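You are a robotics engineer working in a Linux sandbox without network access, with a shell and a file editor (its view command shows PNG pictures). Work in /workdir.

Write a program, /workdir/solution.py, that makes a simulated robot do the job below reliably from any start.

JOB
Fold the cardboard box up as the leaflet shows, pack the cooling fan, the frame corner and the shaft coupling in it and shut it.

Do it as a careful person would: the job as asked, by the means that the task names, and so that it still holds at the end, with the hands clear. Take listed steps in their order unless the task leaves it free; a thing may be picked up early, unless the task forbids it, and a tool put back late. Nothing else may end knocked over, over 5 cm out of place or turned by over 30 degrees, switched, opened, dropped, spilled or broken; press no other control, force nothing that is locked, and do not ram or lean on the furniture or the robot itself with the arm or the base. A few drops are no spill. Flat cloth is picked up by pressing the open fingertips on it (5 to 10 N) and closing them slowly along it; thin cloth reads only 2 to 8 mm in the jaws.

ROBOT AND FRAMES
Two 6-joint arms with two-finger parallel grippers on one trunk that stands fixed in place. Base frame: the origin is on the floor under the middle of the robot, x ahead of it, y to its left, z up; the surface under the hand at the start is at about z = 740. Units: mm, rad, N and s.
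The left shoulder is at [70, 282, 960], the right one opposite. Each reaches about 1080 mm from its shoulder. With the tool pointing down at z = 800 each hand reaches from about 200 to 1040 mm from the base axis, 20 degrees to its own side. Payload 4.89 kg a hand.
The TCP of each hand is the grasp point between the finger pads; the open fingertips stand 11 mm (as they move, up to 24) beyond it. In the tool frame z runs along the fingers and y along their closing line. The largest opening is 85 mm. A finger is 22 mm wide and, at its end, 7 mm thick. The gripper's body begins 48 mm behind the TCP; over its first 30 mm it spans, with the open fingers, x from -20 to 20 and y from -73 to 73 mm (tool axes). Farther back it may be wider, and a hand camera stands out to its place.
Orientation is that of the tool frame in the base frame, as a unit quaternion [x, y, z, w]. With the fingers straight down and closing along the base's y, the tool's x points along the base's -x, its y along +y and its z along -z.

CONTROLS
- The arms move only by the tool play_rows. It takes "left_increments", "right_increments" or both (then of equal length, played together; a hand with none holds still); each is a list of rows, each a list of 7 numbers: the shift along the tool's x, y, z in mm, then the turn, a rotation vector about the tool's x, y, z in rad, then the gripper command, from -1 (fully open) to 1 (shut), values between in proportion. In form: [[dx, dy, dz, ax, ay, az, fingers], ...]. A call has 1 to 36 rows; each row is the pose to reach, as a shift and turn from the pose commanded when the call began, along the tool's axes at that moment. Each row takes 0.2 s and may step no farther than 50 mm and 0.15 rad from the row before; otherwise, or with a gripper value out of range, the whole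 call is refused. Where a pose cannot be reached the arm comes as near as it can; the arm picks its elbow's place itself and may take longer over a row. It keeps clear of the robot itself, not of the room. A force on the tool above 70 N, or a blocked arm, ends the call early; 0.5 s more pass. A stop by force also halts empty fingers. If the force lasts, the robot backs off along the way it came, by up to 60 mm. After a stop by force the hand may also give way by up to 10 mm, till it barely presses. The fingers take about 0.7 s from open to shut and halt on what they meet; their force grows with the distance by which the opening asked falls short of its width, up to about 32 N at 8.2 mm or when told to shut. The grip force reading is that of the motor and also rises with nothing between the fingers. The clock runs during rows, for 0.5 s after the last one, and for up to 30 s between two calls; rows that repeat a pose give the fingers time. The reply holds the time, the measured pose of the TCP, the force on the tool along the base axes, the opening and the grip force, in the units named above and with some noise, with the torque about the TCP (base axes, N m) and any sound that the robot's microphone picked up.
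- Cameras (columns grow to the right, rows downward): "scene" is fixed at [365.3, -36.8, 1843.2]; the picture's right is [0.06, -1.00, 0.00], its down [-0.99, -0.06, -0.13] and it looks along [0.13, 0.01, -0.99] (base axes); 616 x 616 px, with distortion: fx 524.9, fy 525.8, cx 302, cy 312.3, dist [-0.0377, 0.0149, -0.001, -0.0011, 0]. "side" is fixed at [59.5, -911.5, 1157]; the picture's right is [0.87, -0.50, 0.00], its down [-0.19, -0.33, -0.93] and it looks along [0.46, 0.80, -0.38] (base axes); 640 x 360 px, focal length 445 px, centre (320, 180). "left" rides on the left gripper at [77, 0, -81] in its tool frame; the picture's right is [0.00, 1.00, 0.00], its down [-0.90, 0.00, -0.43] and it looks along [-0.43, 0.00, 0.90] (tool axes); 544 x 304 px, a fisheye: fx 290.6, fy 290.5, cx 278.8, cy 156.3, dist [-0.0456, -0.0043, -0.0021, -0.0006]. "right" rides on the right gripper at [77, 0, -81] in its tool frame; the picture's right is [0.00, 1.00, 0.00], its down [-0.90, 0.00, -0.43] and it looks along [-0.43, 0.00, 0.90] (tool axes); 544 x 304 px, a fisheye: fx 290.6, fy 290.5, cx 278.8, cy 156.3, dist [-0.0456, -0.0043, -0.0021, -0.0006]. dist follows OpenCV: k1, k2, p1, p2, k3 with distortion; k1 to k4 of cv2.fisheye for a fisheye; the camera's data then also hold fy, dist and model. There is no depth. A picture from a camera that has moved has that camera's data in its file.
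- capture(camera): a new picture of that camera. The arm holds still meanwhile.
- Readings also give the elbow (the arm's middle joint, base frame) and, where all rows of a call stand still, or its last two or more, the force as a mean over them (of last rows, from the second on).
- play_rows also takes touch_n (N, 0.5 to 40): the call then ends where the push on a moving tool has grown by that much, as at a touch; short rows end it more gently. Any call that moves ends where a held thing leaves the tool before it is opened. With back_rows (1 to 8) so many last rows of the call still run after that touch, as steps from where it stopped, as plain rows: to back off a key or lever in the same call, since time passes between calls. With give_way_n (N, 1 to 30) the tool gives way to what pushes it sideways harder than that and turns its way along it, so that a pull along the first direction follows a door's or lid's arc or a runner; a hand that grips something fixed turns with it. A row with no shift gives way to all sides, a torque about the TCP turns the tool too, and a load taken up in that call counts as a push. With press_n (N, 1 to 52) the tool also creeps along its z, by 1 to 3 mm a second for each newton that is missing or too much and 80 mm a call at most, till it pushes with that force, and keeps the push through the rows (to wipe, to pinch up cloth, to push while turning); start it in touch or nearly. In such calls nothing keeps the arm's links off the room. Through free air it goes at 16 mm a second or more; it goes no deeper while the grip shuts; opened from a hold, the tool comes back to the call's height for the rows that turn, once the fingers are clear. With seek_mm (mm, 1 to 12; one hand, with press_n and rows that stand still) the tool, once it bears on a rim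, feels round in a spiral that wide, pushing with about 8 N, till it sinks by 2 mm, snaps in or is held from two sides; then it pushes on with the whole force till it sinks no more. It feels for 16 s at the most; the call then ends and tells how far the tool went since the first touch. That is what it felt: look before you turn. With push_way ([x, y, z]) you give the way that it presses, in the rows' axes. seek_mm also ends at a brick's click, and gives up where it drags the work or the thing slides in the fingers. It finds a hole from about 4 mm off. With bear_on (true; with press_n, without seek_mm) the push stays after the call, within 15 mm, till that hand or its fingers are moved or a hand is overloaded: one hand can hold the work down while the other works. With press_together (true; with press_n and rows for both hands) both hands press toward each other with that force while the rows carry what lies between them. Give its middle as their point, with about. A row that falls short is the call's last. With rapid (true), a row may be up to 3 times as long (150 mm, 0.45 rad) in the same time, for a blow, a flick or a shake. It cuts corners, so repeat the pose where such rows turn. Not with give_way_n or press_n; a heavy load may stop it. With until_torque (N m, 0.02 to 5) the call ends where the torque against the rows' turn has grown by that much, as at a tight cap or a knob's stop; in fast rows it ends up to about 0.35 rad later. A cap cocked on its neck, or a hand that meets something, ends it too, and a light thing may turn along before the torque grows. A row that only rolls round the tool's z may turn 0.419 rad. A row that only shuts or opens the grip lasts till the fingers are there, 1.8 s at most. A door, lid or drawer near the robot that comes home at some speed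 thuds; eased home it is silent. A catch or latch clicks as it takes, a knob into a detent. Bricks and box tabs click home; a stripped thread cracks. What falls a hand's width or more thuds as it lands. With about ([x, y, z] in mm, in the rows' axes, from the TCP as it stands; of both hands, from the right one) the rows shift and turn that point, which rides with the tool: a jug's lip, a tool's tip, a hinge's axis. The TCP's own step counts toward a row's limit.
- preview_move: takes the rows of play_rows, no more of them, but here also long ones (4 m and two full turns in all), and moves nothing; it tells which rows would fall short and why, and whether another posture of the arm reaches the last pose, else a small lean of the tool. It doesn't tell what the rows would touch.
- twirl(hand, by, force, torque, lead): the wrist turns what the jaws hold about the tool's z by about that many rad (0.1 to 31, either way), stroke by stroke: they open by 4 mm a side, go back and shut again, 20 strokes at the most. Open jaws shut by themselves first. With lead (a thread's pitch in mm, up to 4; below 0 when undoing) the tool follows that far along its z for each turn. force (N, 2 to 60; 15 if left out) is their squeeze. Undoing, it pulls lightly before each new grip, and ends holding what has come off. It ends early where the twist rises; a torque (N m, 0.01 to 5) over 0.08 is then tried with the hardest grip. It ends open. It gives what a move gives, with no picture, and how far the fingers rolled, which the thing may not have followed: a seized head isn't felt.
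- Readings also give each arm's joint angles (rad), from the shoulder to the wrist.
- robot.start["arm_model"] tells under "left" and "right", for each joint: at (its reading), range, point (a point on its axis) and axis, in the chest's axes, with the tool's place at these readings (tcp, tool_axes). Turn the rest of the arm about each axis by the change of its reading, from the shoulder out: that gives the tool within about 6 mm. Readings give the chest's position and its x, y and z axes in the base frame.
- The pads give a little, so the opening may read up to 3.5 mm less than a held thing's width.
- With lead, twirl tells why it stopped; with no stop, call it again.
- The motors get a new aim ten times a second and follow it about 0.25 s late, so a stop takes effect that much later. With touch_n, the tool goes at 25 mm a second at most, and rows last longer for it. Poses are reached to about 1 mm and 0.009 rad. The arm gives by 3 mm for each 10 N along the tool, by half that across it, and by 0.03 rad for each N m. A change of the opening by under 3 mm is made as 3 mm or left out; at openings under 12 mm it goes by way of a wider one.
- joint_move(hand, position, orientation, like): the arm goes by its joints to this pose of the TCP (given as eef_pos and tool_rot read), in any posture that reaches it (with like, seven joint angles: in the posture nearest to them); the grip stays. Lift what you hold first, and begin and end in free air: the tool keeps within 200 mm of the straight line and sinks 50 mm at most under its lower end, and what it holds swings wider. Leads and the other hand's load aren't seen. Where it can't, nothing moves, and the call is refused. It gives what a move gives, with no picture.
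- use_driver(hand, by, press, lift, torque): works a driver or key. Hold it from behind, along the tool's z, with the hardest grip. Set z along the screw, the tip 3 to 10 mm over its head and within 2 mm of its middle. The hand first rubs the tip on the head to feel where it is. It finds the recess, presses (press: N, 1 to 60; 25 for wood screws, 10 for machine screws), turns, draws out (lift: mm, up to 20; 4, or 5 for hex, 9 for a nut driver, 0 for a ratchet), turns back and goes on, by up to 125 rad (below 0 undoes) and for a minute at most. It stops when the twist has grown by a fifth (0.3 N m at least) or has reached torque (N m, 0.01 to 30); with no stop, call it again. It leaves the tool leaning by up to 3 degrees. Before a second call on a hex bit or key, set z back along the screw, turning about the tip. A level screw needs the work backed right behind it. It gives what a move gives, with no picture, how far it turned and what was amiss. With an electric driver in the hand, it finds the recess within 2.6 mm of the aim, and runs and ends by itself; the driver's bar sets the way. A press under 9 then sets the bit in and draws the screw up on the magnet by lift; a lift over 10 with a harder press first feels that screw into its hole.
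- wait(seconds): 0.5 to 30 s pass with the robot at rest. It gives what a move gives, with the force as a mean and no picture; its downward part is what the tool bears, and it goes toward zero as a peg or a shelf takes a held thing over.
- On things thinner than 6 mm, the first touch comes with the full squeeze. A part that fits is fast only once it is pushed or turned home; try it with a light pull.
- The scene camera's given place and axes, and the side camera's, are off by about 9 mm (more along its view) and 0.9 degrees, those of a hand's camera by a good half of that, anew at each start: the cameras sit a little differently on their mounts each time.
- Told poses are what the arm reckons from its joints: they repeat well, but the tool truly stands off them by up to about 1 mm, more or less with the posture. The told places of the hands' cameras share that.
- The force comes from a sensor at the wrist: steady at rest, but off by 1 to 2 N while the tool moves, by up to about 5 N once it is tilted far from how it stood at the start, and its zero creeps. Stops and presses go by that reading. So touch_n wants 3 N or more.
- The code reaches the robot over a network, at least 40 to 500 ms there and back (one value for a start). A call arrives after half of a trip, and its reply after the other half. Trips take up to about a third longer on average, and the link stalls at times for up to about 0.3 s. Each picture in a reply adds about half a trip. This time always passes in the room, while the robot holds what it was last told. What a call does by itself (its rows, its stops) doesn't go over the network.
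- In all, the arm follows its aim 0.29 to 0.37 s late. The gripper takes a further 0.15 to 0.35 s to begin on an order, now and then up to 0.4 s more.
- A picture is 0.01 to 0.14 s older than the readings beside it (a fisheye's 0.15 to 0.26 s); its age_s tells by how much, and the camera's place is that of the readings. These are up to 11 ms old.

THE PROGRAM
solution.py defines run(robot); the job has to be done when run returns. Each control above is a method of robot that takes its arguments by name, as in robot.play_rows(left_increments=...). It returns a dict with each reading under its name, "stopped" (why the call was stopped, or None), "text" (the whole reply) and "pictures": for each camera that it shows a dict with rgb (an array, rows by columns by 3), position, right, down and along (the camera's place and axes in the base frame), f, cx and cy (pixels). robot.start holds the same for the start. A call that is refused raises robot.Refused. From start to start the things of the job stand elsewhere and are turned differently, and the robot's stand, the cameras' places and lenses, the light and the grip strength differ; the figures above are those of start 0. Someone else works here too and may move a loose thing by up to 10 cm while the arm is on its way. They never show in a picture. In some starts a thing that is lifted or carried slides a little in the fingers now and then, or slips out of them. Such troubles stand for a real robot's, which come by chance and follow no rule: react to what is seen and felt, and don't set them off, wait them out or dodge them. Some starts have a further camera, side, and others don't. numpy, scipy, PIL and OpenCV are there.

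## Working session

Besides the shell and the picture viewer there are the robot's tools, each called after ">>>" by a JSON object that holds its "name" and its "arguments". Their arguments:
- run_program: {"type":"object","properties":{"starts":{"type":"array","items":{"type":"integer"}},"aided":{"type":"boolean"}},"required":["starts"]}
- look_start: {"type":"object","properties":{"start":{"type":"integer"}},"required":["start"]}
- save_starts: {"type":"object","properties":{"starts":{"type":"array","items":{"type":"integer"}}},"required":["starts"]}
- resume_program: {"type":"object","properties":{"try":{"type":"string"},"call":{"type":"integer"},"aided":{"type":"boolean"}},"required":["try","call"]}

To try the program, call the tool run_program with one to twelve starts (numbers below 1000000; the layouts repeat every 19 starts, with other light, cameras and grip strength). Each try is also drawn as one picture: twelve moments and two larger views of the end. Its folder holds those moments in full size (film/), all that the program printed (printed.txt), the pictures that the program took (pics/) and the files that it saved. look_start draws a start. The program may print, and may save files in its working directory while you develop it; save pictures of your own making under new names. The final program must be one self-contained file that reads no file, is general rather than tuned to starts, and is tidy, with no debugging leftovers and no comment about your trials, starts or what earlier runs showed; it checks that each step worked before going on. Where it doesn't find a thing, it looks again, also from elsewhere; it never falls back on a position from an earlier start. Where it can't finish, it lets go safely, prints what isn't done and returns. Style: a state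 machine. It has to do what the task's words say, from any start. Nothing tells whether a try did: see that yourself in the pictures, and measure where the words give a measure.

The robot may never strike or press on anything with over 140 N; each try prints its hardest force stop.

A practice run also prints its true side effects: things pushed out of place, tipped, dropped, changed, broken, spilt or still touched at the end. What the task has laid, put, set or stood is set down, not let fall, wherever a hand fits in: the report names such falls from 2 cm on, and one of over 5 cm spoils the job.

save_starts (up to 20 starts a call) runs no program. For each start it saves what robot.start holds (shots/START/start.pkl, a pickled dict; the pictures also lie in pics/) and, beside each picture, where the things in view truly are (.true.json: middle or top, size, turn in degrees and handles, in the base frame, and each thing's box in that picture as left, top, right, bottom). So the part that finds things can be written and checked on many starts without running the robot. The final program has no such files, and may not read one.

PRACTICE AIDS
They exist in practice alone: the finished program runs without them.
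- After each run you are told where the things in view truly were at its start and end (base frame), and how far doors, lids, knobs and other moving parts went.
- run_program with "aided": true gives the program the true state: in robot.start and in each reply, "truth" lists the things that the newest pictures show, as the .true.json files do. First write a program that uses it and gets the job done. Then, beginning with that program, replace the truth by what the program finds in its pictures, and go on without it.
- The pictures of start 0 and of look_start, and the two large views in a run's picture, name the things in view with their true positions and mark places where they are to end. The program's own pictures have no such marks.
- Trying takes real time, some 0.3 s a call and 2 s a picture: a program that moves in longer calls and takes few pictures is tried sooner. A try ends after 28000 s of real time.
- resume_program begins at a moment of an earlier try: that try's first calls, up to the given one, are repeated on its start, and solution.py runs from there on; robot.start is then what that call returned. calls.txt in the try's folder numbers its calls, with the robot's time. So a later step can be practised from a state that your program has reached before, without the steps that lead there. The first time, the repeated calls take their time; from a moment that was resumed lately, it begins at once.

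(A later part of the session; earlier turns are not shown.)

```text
truly, parts that move: cardboard box wall top turns from 90 (shut) to 0 (open) degrees: -0 at the start, -0 to 97.9 on the way, 93.4 at the end; cardboard box front wall turns from 90 (shut) to 0 (open) degrees: -0 at the start, -0 to 90.5 on the way, 89.5 at the end; cardboard box inner wall turns from 90 (shut) to 0 (open) degrees: 0 at the start, 0 to 109.1 on the way, 85.9 at the end; cardboard box left front ear turns from 90 (shut) to 0 (open) degrees: -0 at the start, -56.8 to 157.1 on the way, 89.6 at the end; cardboard box right front ear turns from 90 (shut) to 0 (open) degrees: -0 at the start, -52.1 to 156.9 on the way, 89.6 at the end; cardboard box left side turns from 90 (shut) to 0 (open) degrees: -0 at the start, -0 to 152.5 on the way, 90 at the end; cardboard box right side turns from 90 (shut) to 0 (open) degrees: -0 at the start, -0 to 150.9 on the way, 89.6 at the end; cardboard box back wall turns from 90 (shut) to 0 (open) degrees: -0 at the start, -0 to 90.5 on the way, 87.6 at the end
The box is folded, packed and shut.

start 423: the program ran to its end; ended at 764 s after 321 calls; force stops 0; side effects: none; picture: runs/071_start423/film.png
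truly, at the start (base frame, mm): cardboard box middle [472.0, -186.0, 741.0], turned 174.0 degrees; cooling fan middle [669.0, 101.0, 758.0], turned -134.0 degrees; cardboard box inside top [472.0, -188.0, 743.0], turned 174.0 degrees; frame corner middle [613.0, 166.0, 762.0], turned -148.0 degrees; shaft coupling middle [558.0, 231.0, 763.0], turned -140.0 degrees; spares board middle [613.0, 166.0, 744.0], turned -140.0 degrees; cardboard box left back ear middle [584.0, -307.0, 741.0], turned to 0.0 degrees (shut 90.0, open 0.0); cardboard box back wall middle [460.0, -294.0, 741.0], turned to -0.0 degrees (shut 90.0, open 0.0); cardboard box left side middle [596.0, -200.0, 741.0], turned to 0.0 degrees (shut 90.0, open 0.0); cardboard box left lid wing middle [561.0, -414.0, 741.0], turned to 0.0 degrees (shut 90.0, open 0.0); cardboard box lid middle [449.0, -398.0, 741.0], turned to 0.0 degrees (shut 90.0, open 0.0); cardboard box leaflet middle [812.0, -261.0, 873.0], turned -103.0 degrees; cardboard box right back ear middle [337.0, -279.0, 741.0], turned to 0.0 degrees (shut 90.0, open 0.0); cardboard box left front ear middle [608.0, -93.0, 741.0], turned to -0.0 degrees (shut 90.0, open 0.0); cardboard box front wall middle [485.0, -77.0, 741.0], turned to -0.0 degrees (shut 90.0, open 0.0); cardboard box right side middle [349.0, -172.0, 741.0], turned to 0.0 degrees (shut 90.0, open 0.0)
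truly, at the end (base frame, mm): cardboard box middle [539.0, -52.0, 741.0], turned 180.0 degrees; cooling fan middle [591.0, -55.0, 753.0], turned -91.0 degrees; cardboard box inside top [539.0, -53.0, 743.0], turned 180.0 degrees; frame corner middle [536.0, -74.0, 757.0], turned -91.0 degrees; shaft coupling middle [488.0, -55.0, 758.0], turned -135.0 degrees; cardboard box wall top middle [540.0, 27.0, 797.0], turned to 87.2 degrees (shut 90.0, open 0.0); cardboard box lid middle [539.0, -59.0, 797.0], turned to 91.8 degrees (shut 90.0, open 0.0); cardboard box lid flap middle [540.0, 18.0, 775.0], turned to 87.9 degrees (shut 90.0, open 0.0); cardboard box right front ear middle [472.0, 27.0, 769.0], turned to 89.6 degrees (shut 90.0, open 0.0); cardboard box inner wall middle [540.0, 23.0, 770.0], turned to 92.0 degrees (shut 90.0, open 0.0); cardboard box front wall middle [540.0, 30.0, 769.0], turned to 89.5 degrees (shut 90.0, open 0.0); cardboard box right lid wing middle [448.0, -55.0, 776.0], turned to 92.6 degrees (shut 90.0, open 0.0); cardboard box left front ear middle [607.0, 26.0, 769.0], turned to 89.6 degrees (shut 90.0, open 0.0); cardboard box right side middle [443.0, -51.0, 769.0], turned to 89.6 degrees (shut 90.0, open 0.0); cardboard box left lid wing middle [630.0, -56.0, 776.0], turned to 93.2 degrees (shut 90.0, open 0.0); cardboard box left side middle [636.0, -52.0, 769.0], turned to 90.2 degrees (shut 90.0, open 0.0)
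truly, parts that move: cardboard box left back ear turns from 90 (shut) to 0 (open) degrees: 0 at the start, -57.7 to 156.5 on the way, 89.5 at the end; cardboard box back wall turns from 90 (shut) to 0 (open) degrees: -0 at the start, -0 to 90.5 on the way, 87.7 at the end; cardboard box left side turns from 90 (shut) to 0 (open) degrees: 0 at the start, 0 to 152.8 on the way, 90.2 at the end; cardboard box left lid wing turns from 90 (shut) to 0 (open) degrees: 0 at the start, 0 to 93.9 on the way, 93.2 at the end; cardboard box lid turns from 90 (shut) to 0 (open) degrees: 0 at the start, -1.1 to 91.8 on the way, 91.8 at the end; cardboard box right back ear turns from 90 (shut) to 0 (open) degrees: 0 at the start, -49.9 to 156.9 on the way, 89.5 at the end; cardboard box left front ear turns from 90 (shut) to 0 (open) degrees: -0 at the start, -57.7 to 157.3 on the way, 89.6 at the end; cardboard box front wall turns from 90 (shut) to 0 (open) degrees: -0 at the start, -0 to 90.5 on the way, 89.5 at the end
PACK: something is in the way of the shaft coupling
While letting go: something is in the way of the shaft coupling
The box is folded, packed and shut.
```

```bash
cd /workdir && ls runs/071_start423/pics/*left.png | tail -22 | xargs -n1 basename | tr '\n' ' '; echo; ls runs/071_start419/pics/*left.png | tail -22 | xargs -n1 basename | tr '\n' ' '; echo; sed -n '985,1062p' solution.py; grep -n "FALLEN\|^COUPLING\|^FAN\|^CORNER\|^PARTS" solution.py
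python3 - <<'E'
from PIL import Image, ImageDraw
import glob,os
for s in ('423','419'):
    fs=sorted(glob.glob(f'runs/071_start{s}/pics/*_left.png'))[-14:-2]
    W,H=544,304
    im=Image.new('RGB',(W*3,H*4))
    for i,f in enumerate(fs):
        a=Image.open(f).convert('RGB'); ImageDraw.Draw(a).text((4,4),os.path.basename(f),fill=(255,0,0)); im.paste(a,((i%3)*W,(i//3)*H))
    im.save(f'/tmp/m{s}.png')
E
```

```text
175_left.png 188_left.png 222_left.png 234_left.png 255_left.png 266_left.png 269_left.png 271_left.png 273_left.png 288_left.png 290_left.png 293_left.png 307_left.png 310_left.png 312_left.png 328_left.png 331_left.png 333_left.png 335_left.png 350_left.png 353_left.png 368_left.png 
194_left.png 208_left.png 242_left.png 254_left.png 274_left.png 285_left.png 288_left.png 290_left.png 292_left.png 307_left.png 310_left.png 312_left.png 327_left.png 329_left.png 331_left.png 342_left.png 345_left.png 347_left.png 350_left.png 364_left.png 367_left.png 382_left.png 
        self.state, self.failures = State.SURVEY, Counter()
        self.pose, self.shape, self.left_limit = None, {}, np.inf
        self.held, self.carried = None, None
        self.board, self.contents = None, None
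        self.places, self.dropped, self.packed = {}, set(), []
        self.steps = {
            State.SURVEY: self.survey,
            State.FAR_SIDE: lambda: self.fold_panel(FAR_SIDE),
            State.NEAR_SIDE: lambda: self.fold_panel(NEAR_SIDE),
            State.BACK_EARS: lambda: self.fold_ears("right", "back"),
            State.FRONT_EARS: lambda: self.fold_ears("left", "front"),
            State.FRONT_WALL: self.raise_front_wall,
            State.INNER_WALL: self.lock_inner_wall,
            State.BACK_WALL: self.fold_back_wall,
            State.FAR_WING: lambda: self.fold_panel(FAR_WING),
            State.FLAP: lambda: self.fold_panel(FLAP),
            State.NEAR_WING: lambda: self.fold_panel(NEAR_WING),
            State.STAND: self.stand_box,
            State.PACK: self.pack_part,
            State.SHUT: self.shut_lid,
        }

    def run(self):
        while self.state is not State.DONE:
            try:
                self.state = self.steps[self.state]()
            except (Trouble, self.robot.Refused) as trouble:
                print(f"{self.state.name}: {trouble}")
                self.failures[self.state, len(self.packed)] += 1
                self.recover()
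                if self.setbacks() >= self.ATTEMPTS:
                    left = [step.name for step in self.steps if step.value >= self.state.value]
                    print("Not done:", ", ".join(left))
                    return
        print("The box is folded, packed and shut.")

    def next_state(self):
        return State(self.state.value + 1)

    def setbacks(self):
        return self.failures[self.state, len(self.packed)]

    def recover(self):
        """Lets go of everything, draws both hands back and finds the box again."""
        for action in (self.put_down, self.withdraw, self.release, self.look):
            try:
                if self.pose is not None:
                    action()
            except (Trouble, self.robot.Refused) as trouble:
                print(f"While letting go: {trouble}")

    def free_hands(self):
        busy = self.held.hand if self.held else "left" if self.carried else None
        return [hand for hand in HANDS if hand != busy]

    def withdraw(self):
        paths = {}
        for hand in self.free_hands():
            self.arms.sync(hand)
            tip, axes, width, _ = self.arms.now(hand)
            opening = min(85, self.arms.width(hand) + 16) if width == 0 and self.arms.width(hand) > 1.5 else width
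            behind_lid = self.state is State.SHUT and hand == "right" and tip[2] < 150
            back = np.array([0, -330, 130]) if behind_lid else tip - axes[:, 2] * 20 + ZZ * 30
            clear = (*back[:2], max(back[2], 240 if behind_lid else 130))
            paths[hand] = [To(width=opening), REST, To(back, rows=4), To(clear)]
        self.arms.play(paths, exact=False)

    # -- Looking ------------------------------------------------------------------------------

    def capture(self, name):
        return View(self.cameras[name], self.robot.capture(camera=name)["pictures"][name])

    def set_pose(self, pose):
        self.pose = self.arms.frame = np.array(pose, float)

    def view_pose(self, hand, roll=0):
        """From where a hand's camera sees its half of the box."""
        on_lid_half = self.state.value >= State.BACK_WALL.value
353:FAN = Part("cooling fan", 40, 20, 1.5, (34, 44), (50, -4), 0.52)
354:CORNER = Part("frame corner", 42, 28, 10, (2.5, 12), (-2, -4), 0.39)
355:COUPLING = Part("shaft coupling", 25, 30, 1.5, (19, 33), (-52, -4), 0.55)
356:PARTS = (FAN, CORNER, COUPLING)
357:FALLEN = {"size": 44, "held": (2.5, 47)}
1546:        part = part._replace(**FALLEN) if part in self.dropped else part
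```

View /tmp/m423.png

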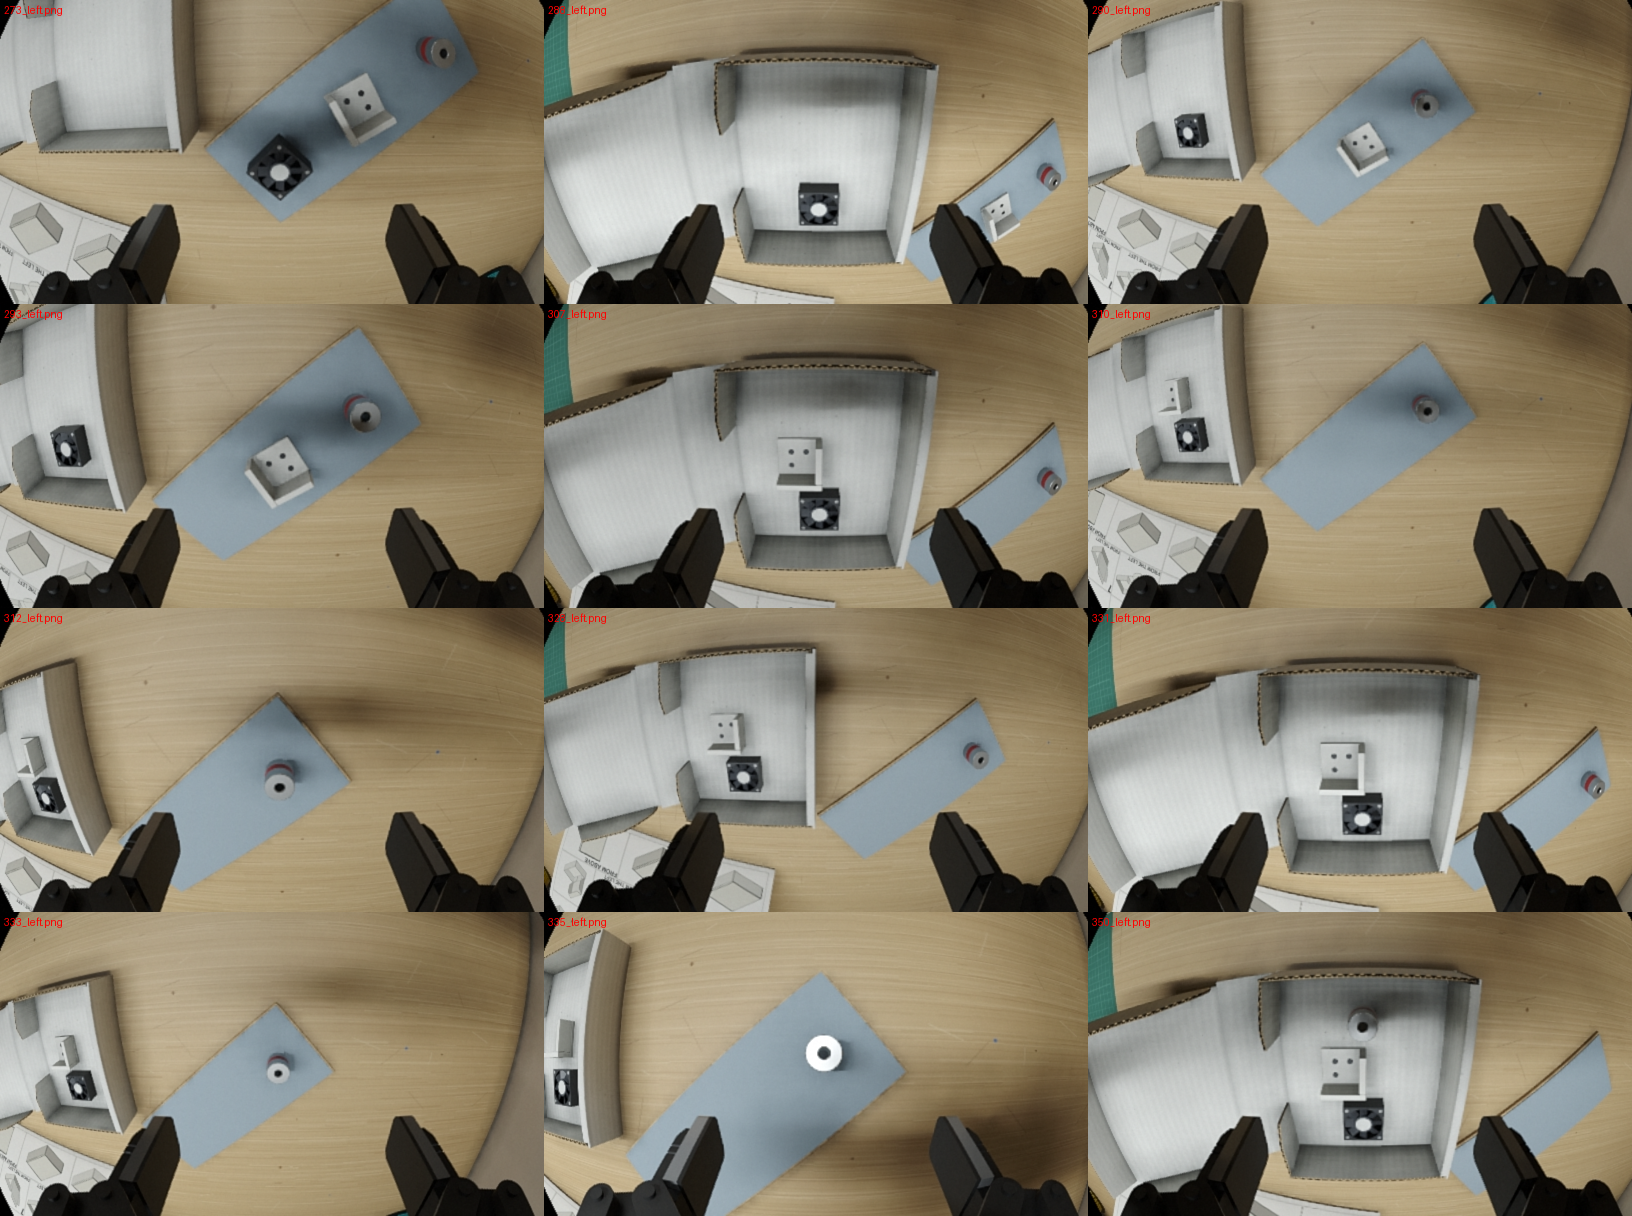

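View /tmp/m419.png

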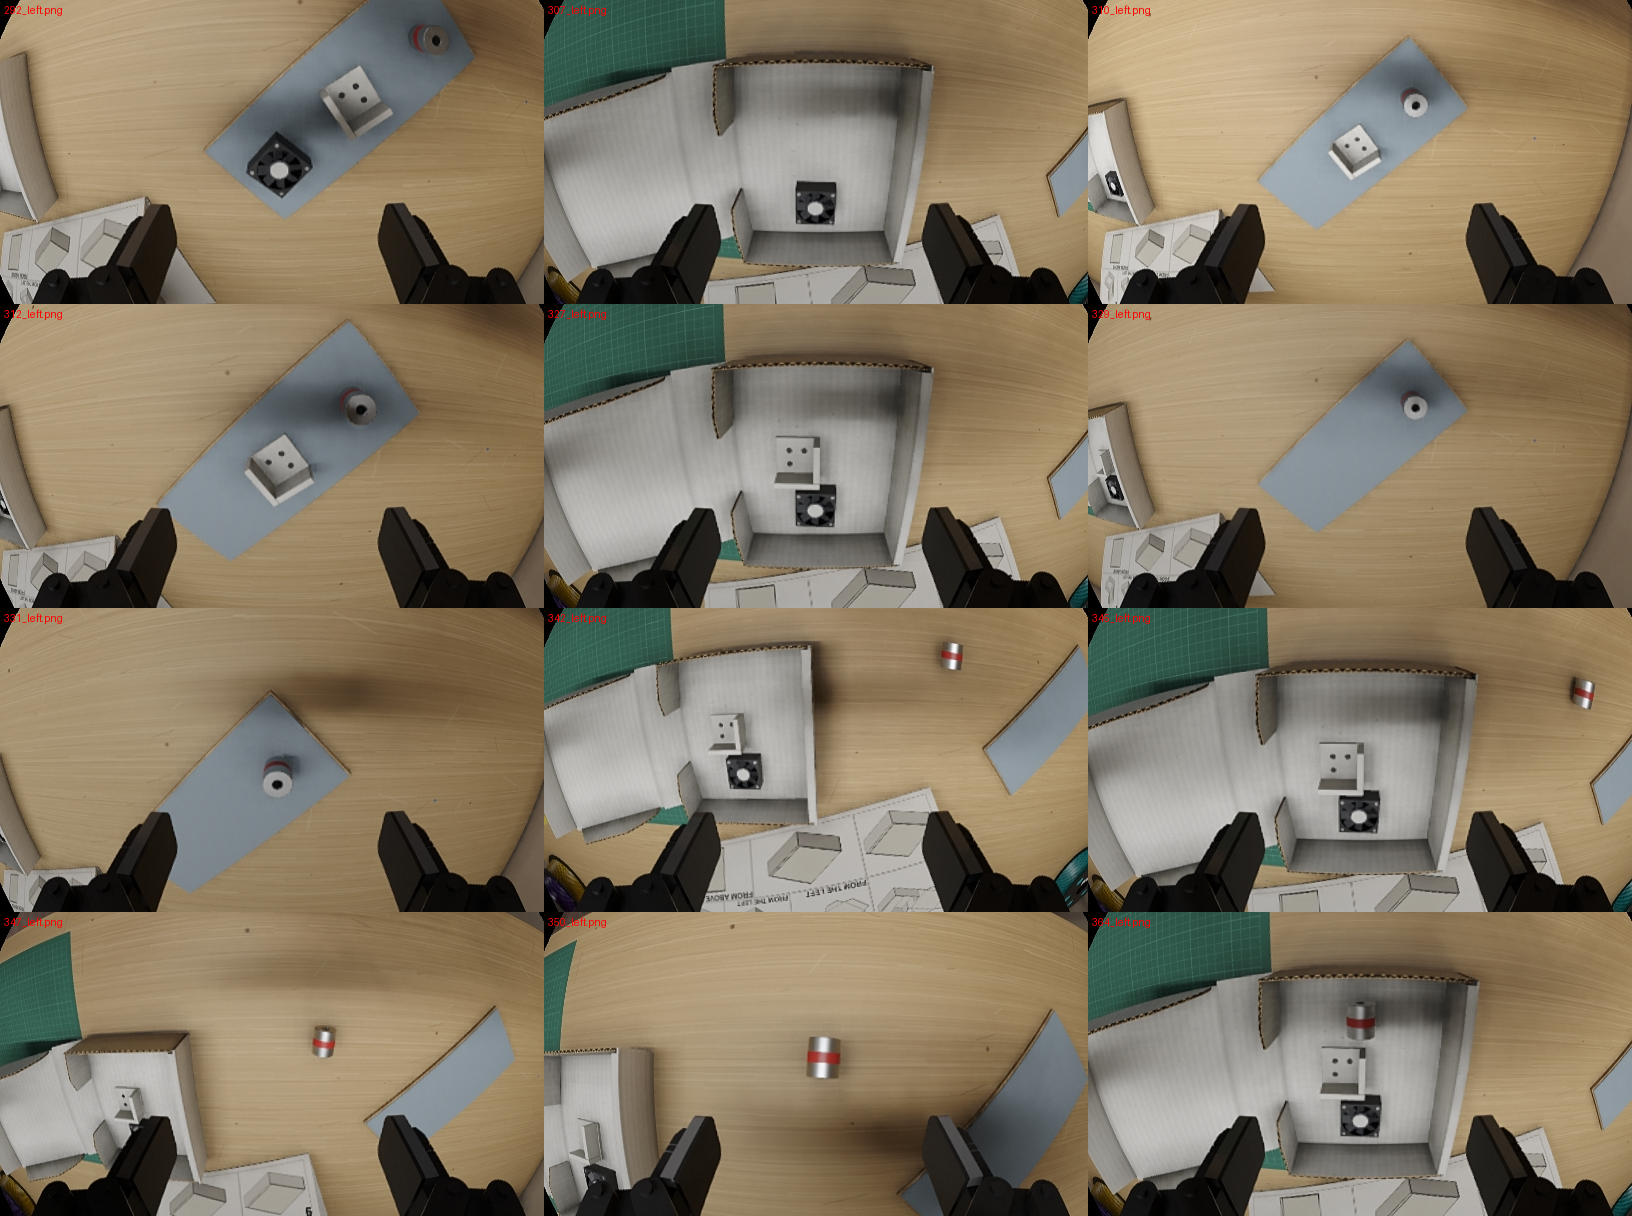

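```bash
cd /workdir && cmp solution.py bak/solution_070.py && echo same && sed -n 1,30p solution.py && grep -n -i "trial\|earlier run\|start [0-9]\|layout" solution.py; for d in runs/070_start* runs/071_start*; do echo "$d: $(tr '\n' '|' < $d/printed.txt)"; done
```

```text
same
"""Folds a mailer box from its flat blank, packs three parts in it and shuts it.

Box frame: origin on the table under the middle of the box's floor, Y towards the front wall,
X towards the far side wall, z up.  Lengths are in mm, angles in degrees.
"""
import re
from collections import Counter, namedtuple
from enum import Enum, auto

import cv2
import numpy as np
from scipy.optimize import least_squares
from scipy.spatial.transform import Rotation

TABLE_Z = 740.0
HANDS = ("left", "right")
XX, YY, ZZ = np.eye(3)
SIDE = {"left": 1, "right": -1}
OTHER = {"left": "right", "right": "left"}


class Trouble(Exception):
    """A step did not work as it should."""


# ---------------------------------------------------------------------------------------------
# Geometry

def unit(v):
    return np.asarray(v, float) / np.linalg.norm(v)
runs/070_start400: The box is folded, packed and shut.|
runs/070_start401: The box is folded, packed and shut.|
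runs/070_start402: The box is folded, packed and shut.|
runs/070_start403: The box is folded, packed and shut.|
runs/070_start404: The box is folded, packed and shut.|
runs/070_start405: NEAR_SIDE: the near side panel stands at 0 degrees|The box is folded, packed and shut.|
runs/070_start406: The box is folded, packed and shut.|
runs/070_start407: The box is folded, packed and shut.|
runs/070_start408: NEAR_WING: the near wing panel stands at 14 degrees|The box is folded, packed and shut.|
runs/070_start409: PACK: stopped in row 9 (left hand): the held thing left the tool; the commanded pose is now the measured one|The box is folded, packed and shut.|
runs/070_start410: The box is folded, packed and shut.|
runs/070_start411: NEAR_WING: the near wing panel stands at 20 degrees|The box is folded, packed and shut.|
runs/071_start412: The box is folded, packed and shut.|
runs/071_start413: NEAR_SIDE: the near side panel stands at 0 degrees|The box is folded, packed and shut.|
runs/071_start414: The box is folded, packed and shut.|
runs/071_start415: NEAR_WING: the near wing panel stands at 0 degrees|The box is folded, packed and shut.|
runs/071_start416: The box is folded, packed and shut.|
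runs/071_start417: The box is folded, packed and shut.|
runs/071_start418: The box is folded, packed and shut.|
runs/071_start419: NEAR_SIDE: the near side panel stands at 0 degrees|PACK: stopped in row 14 (left hand): the held thing left the tool; the commanded pose is now the measured one|The box is folded, packed and shut.|
runs/071_start420: FAR_SIDE: the far side panel stands at 1 degrees|The box is folded, packed and shut.|
runs/071_start421: The box is folded, packed and shut.|
runs/071_start422: The box is folded, packed and shut.|
runs/071_start423: PACK: something is in the way of the shaft coupling|While letting go: something is in the way of the shaft coupling|The box is folded, packed and shut.|
```

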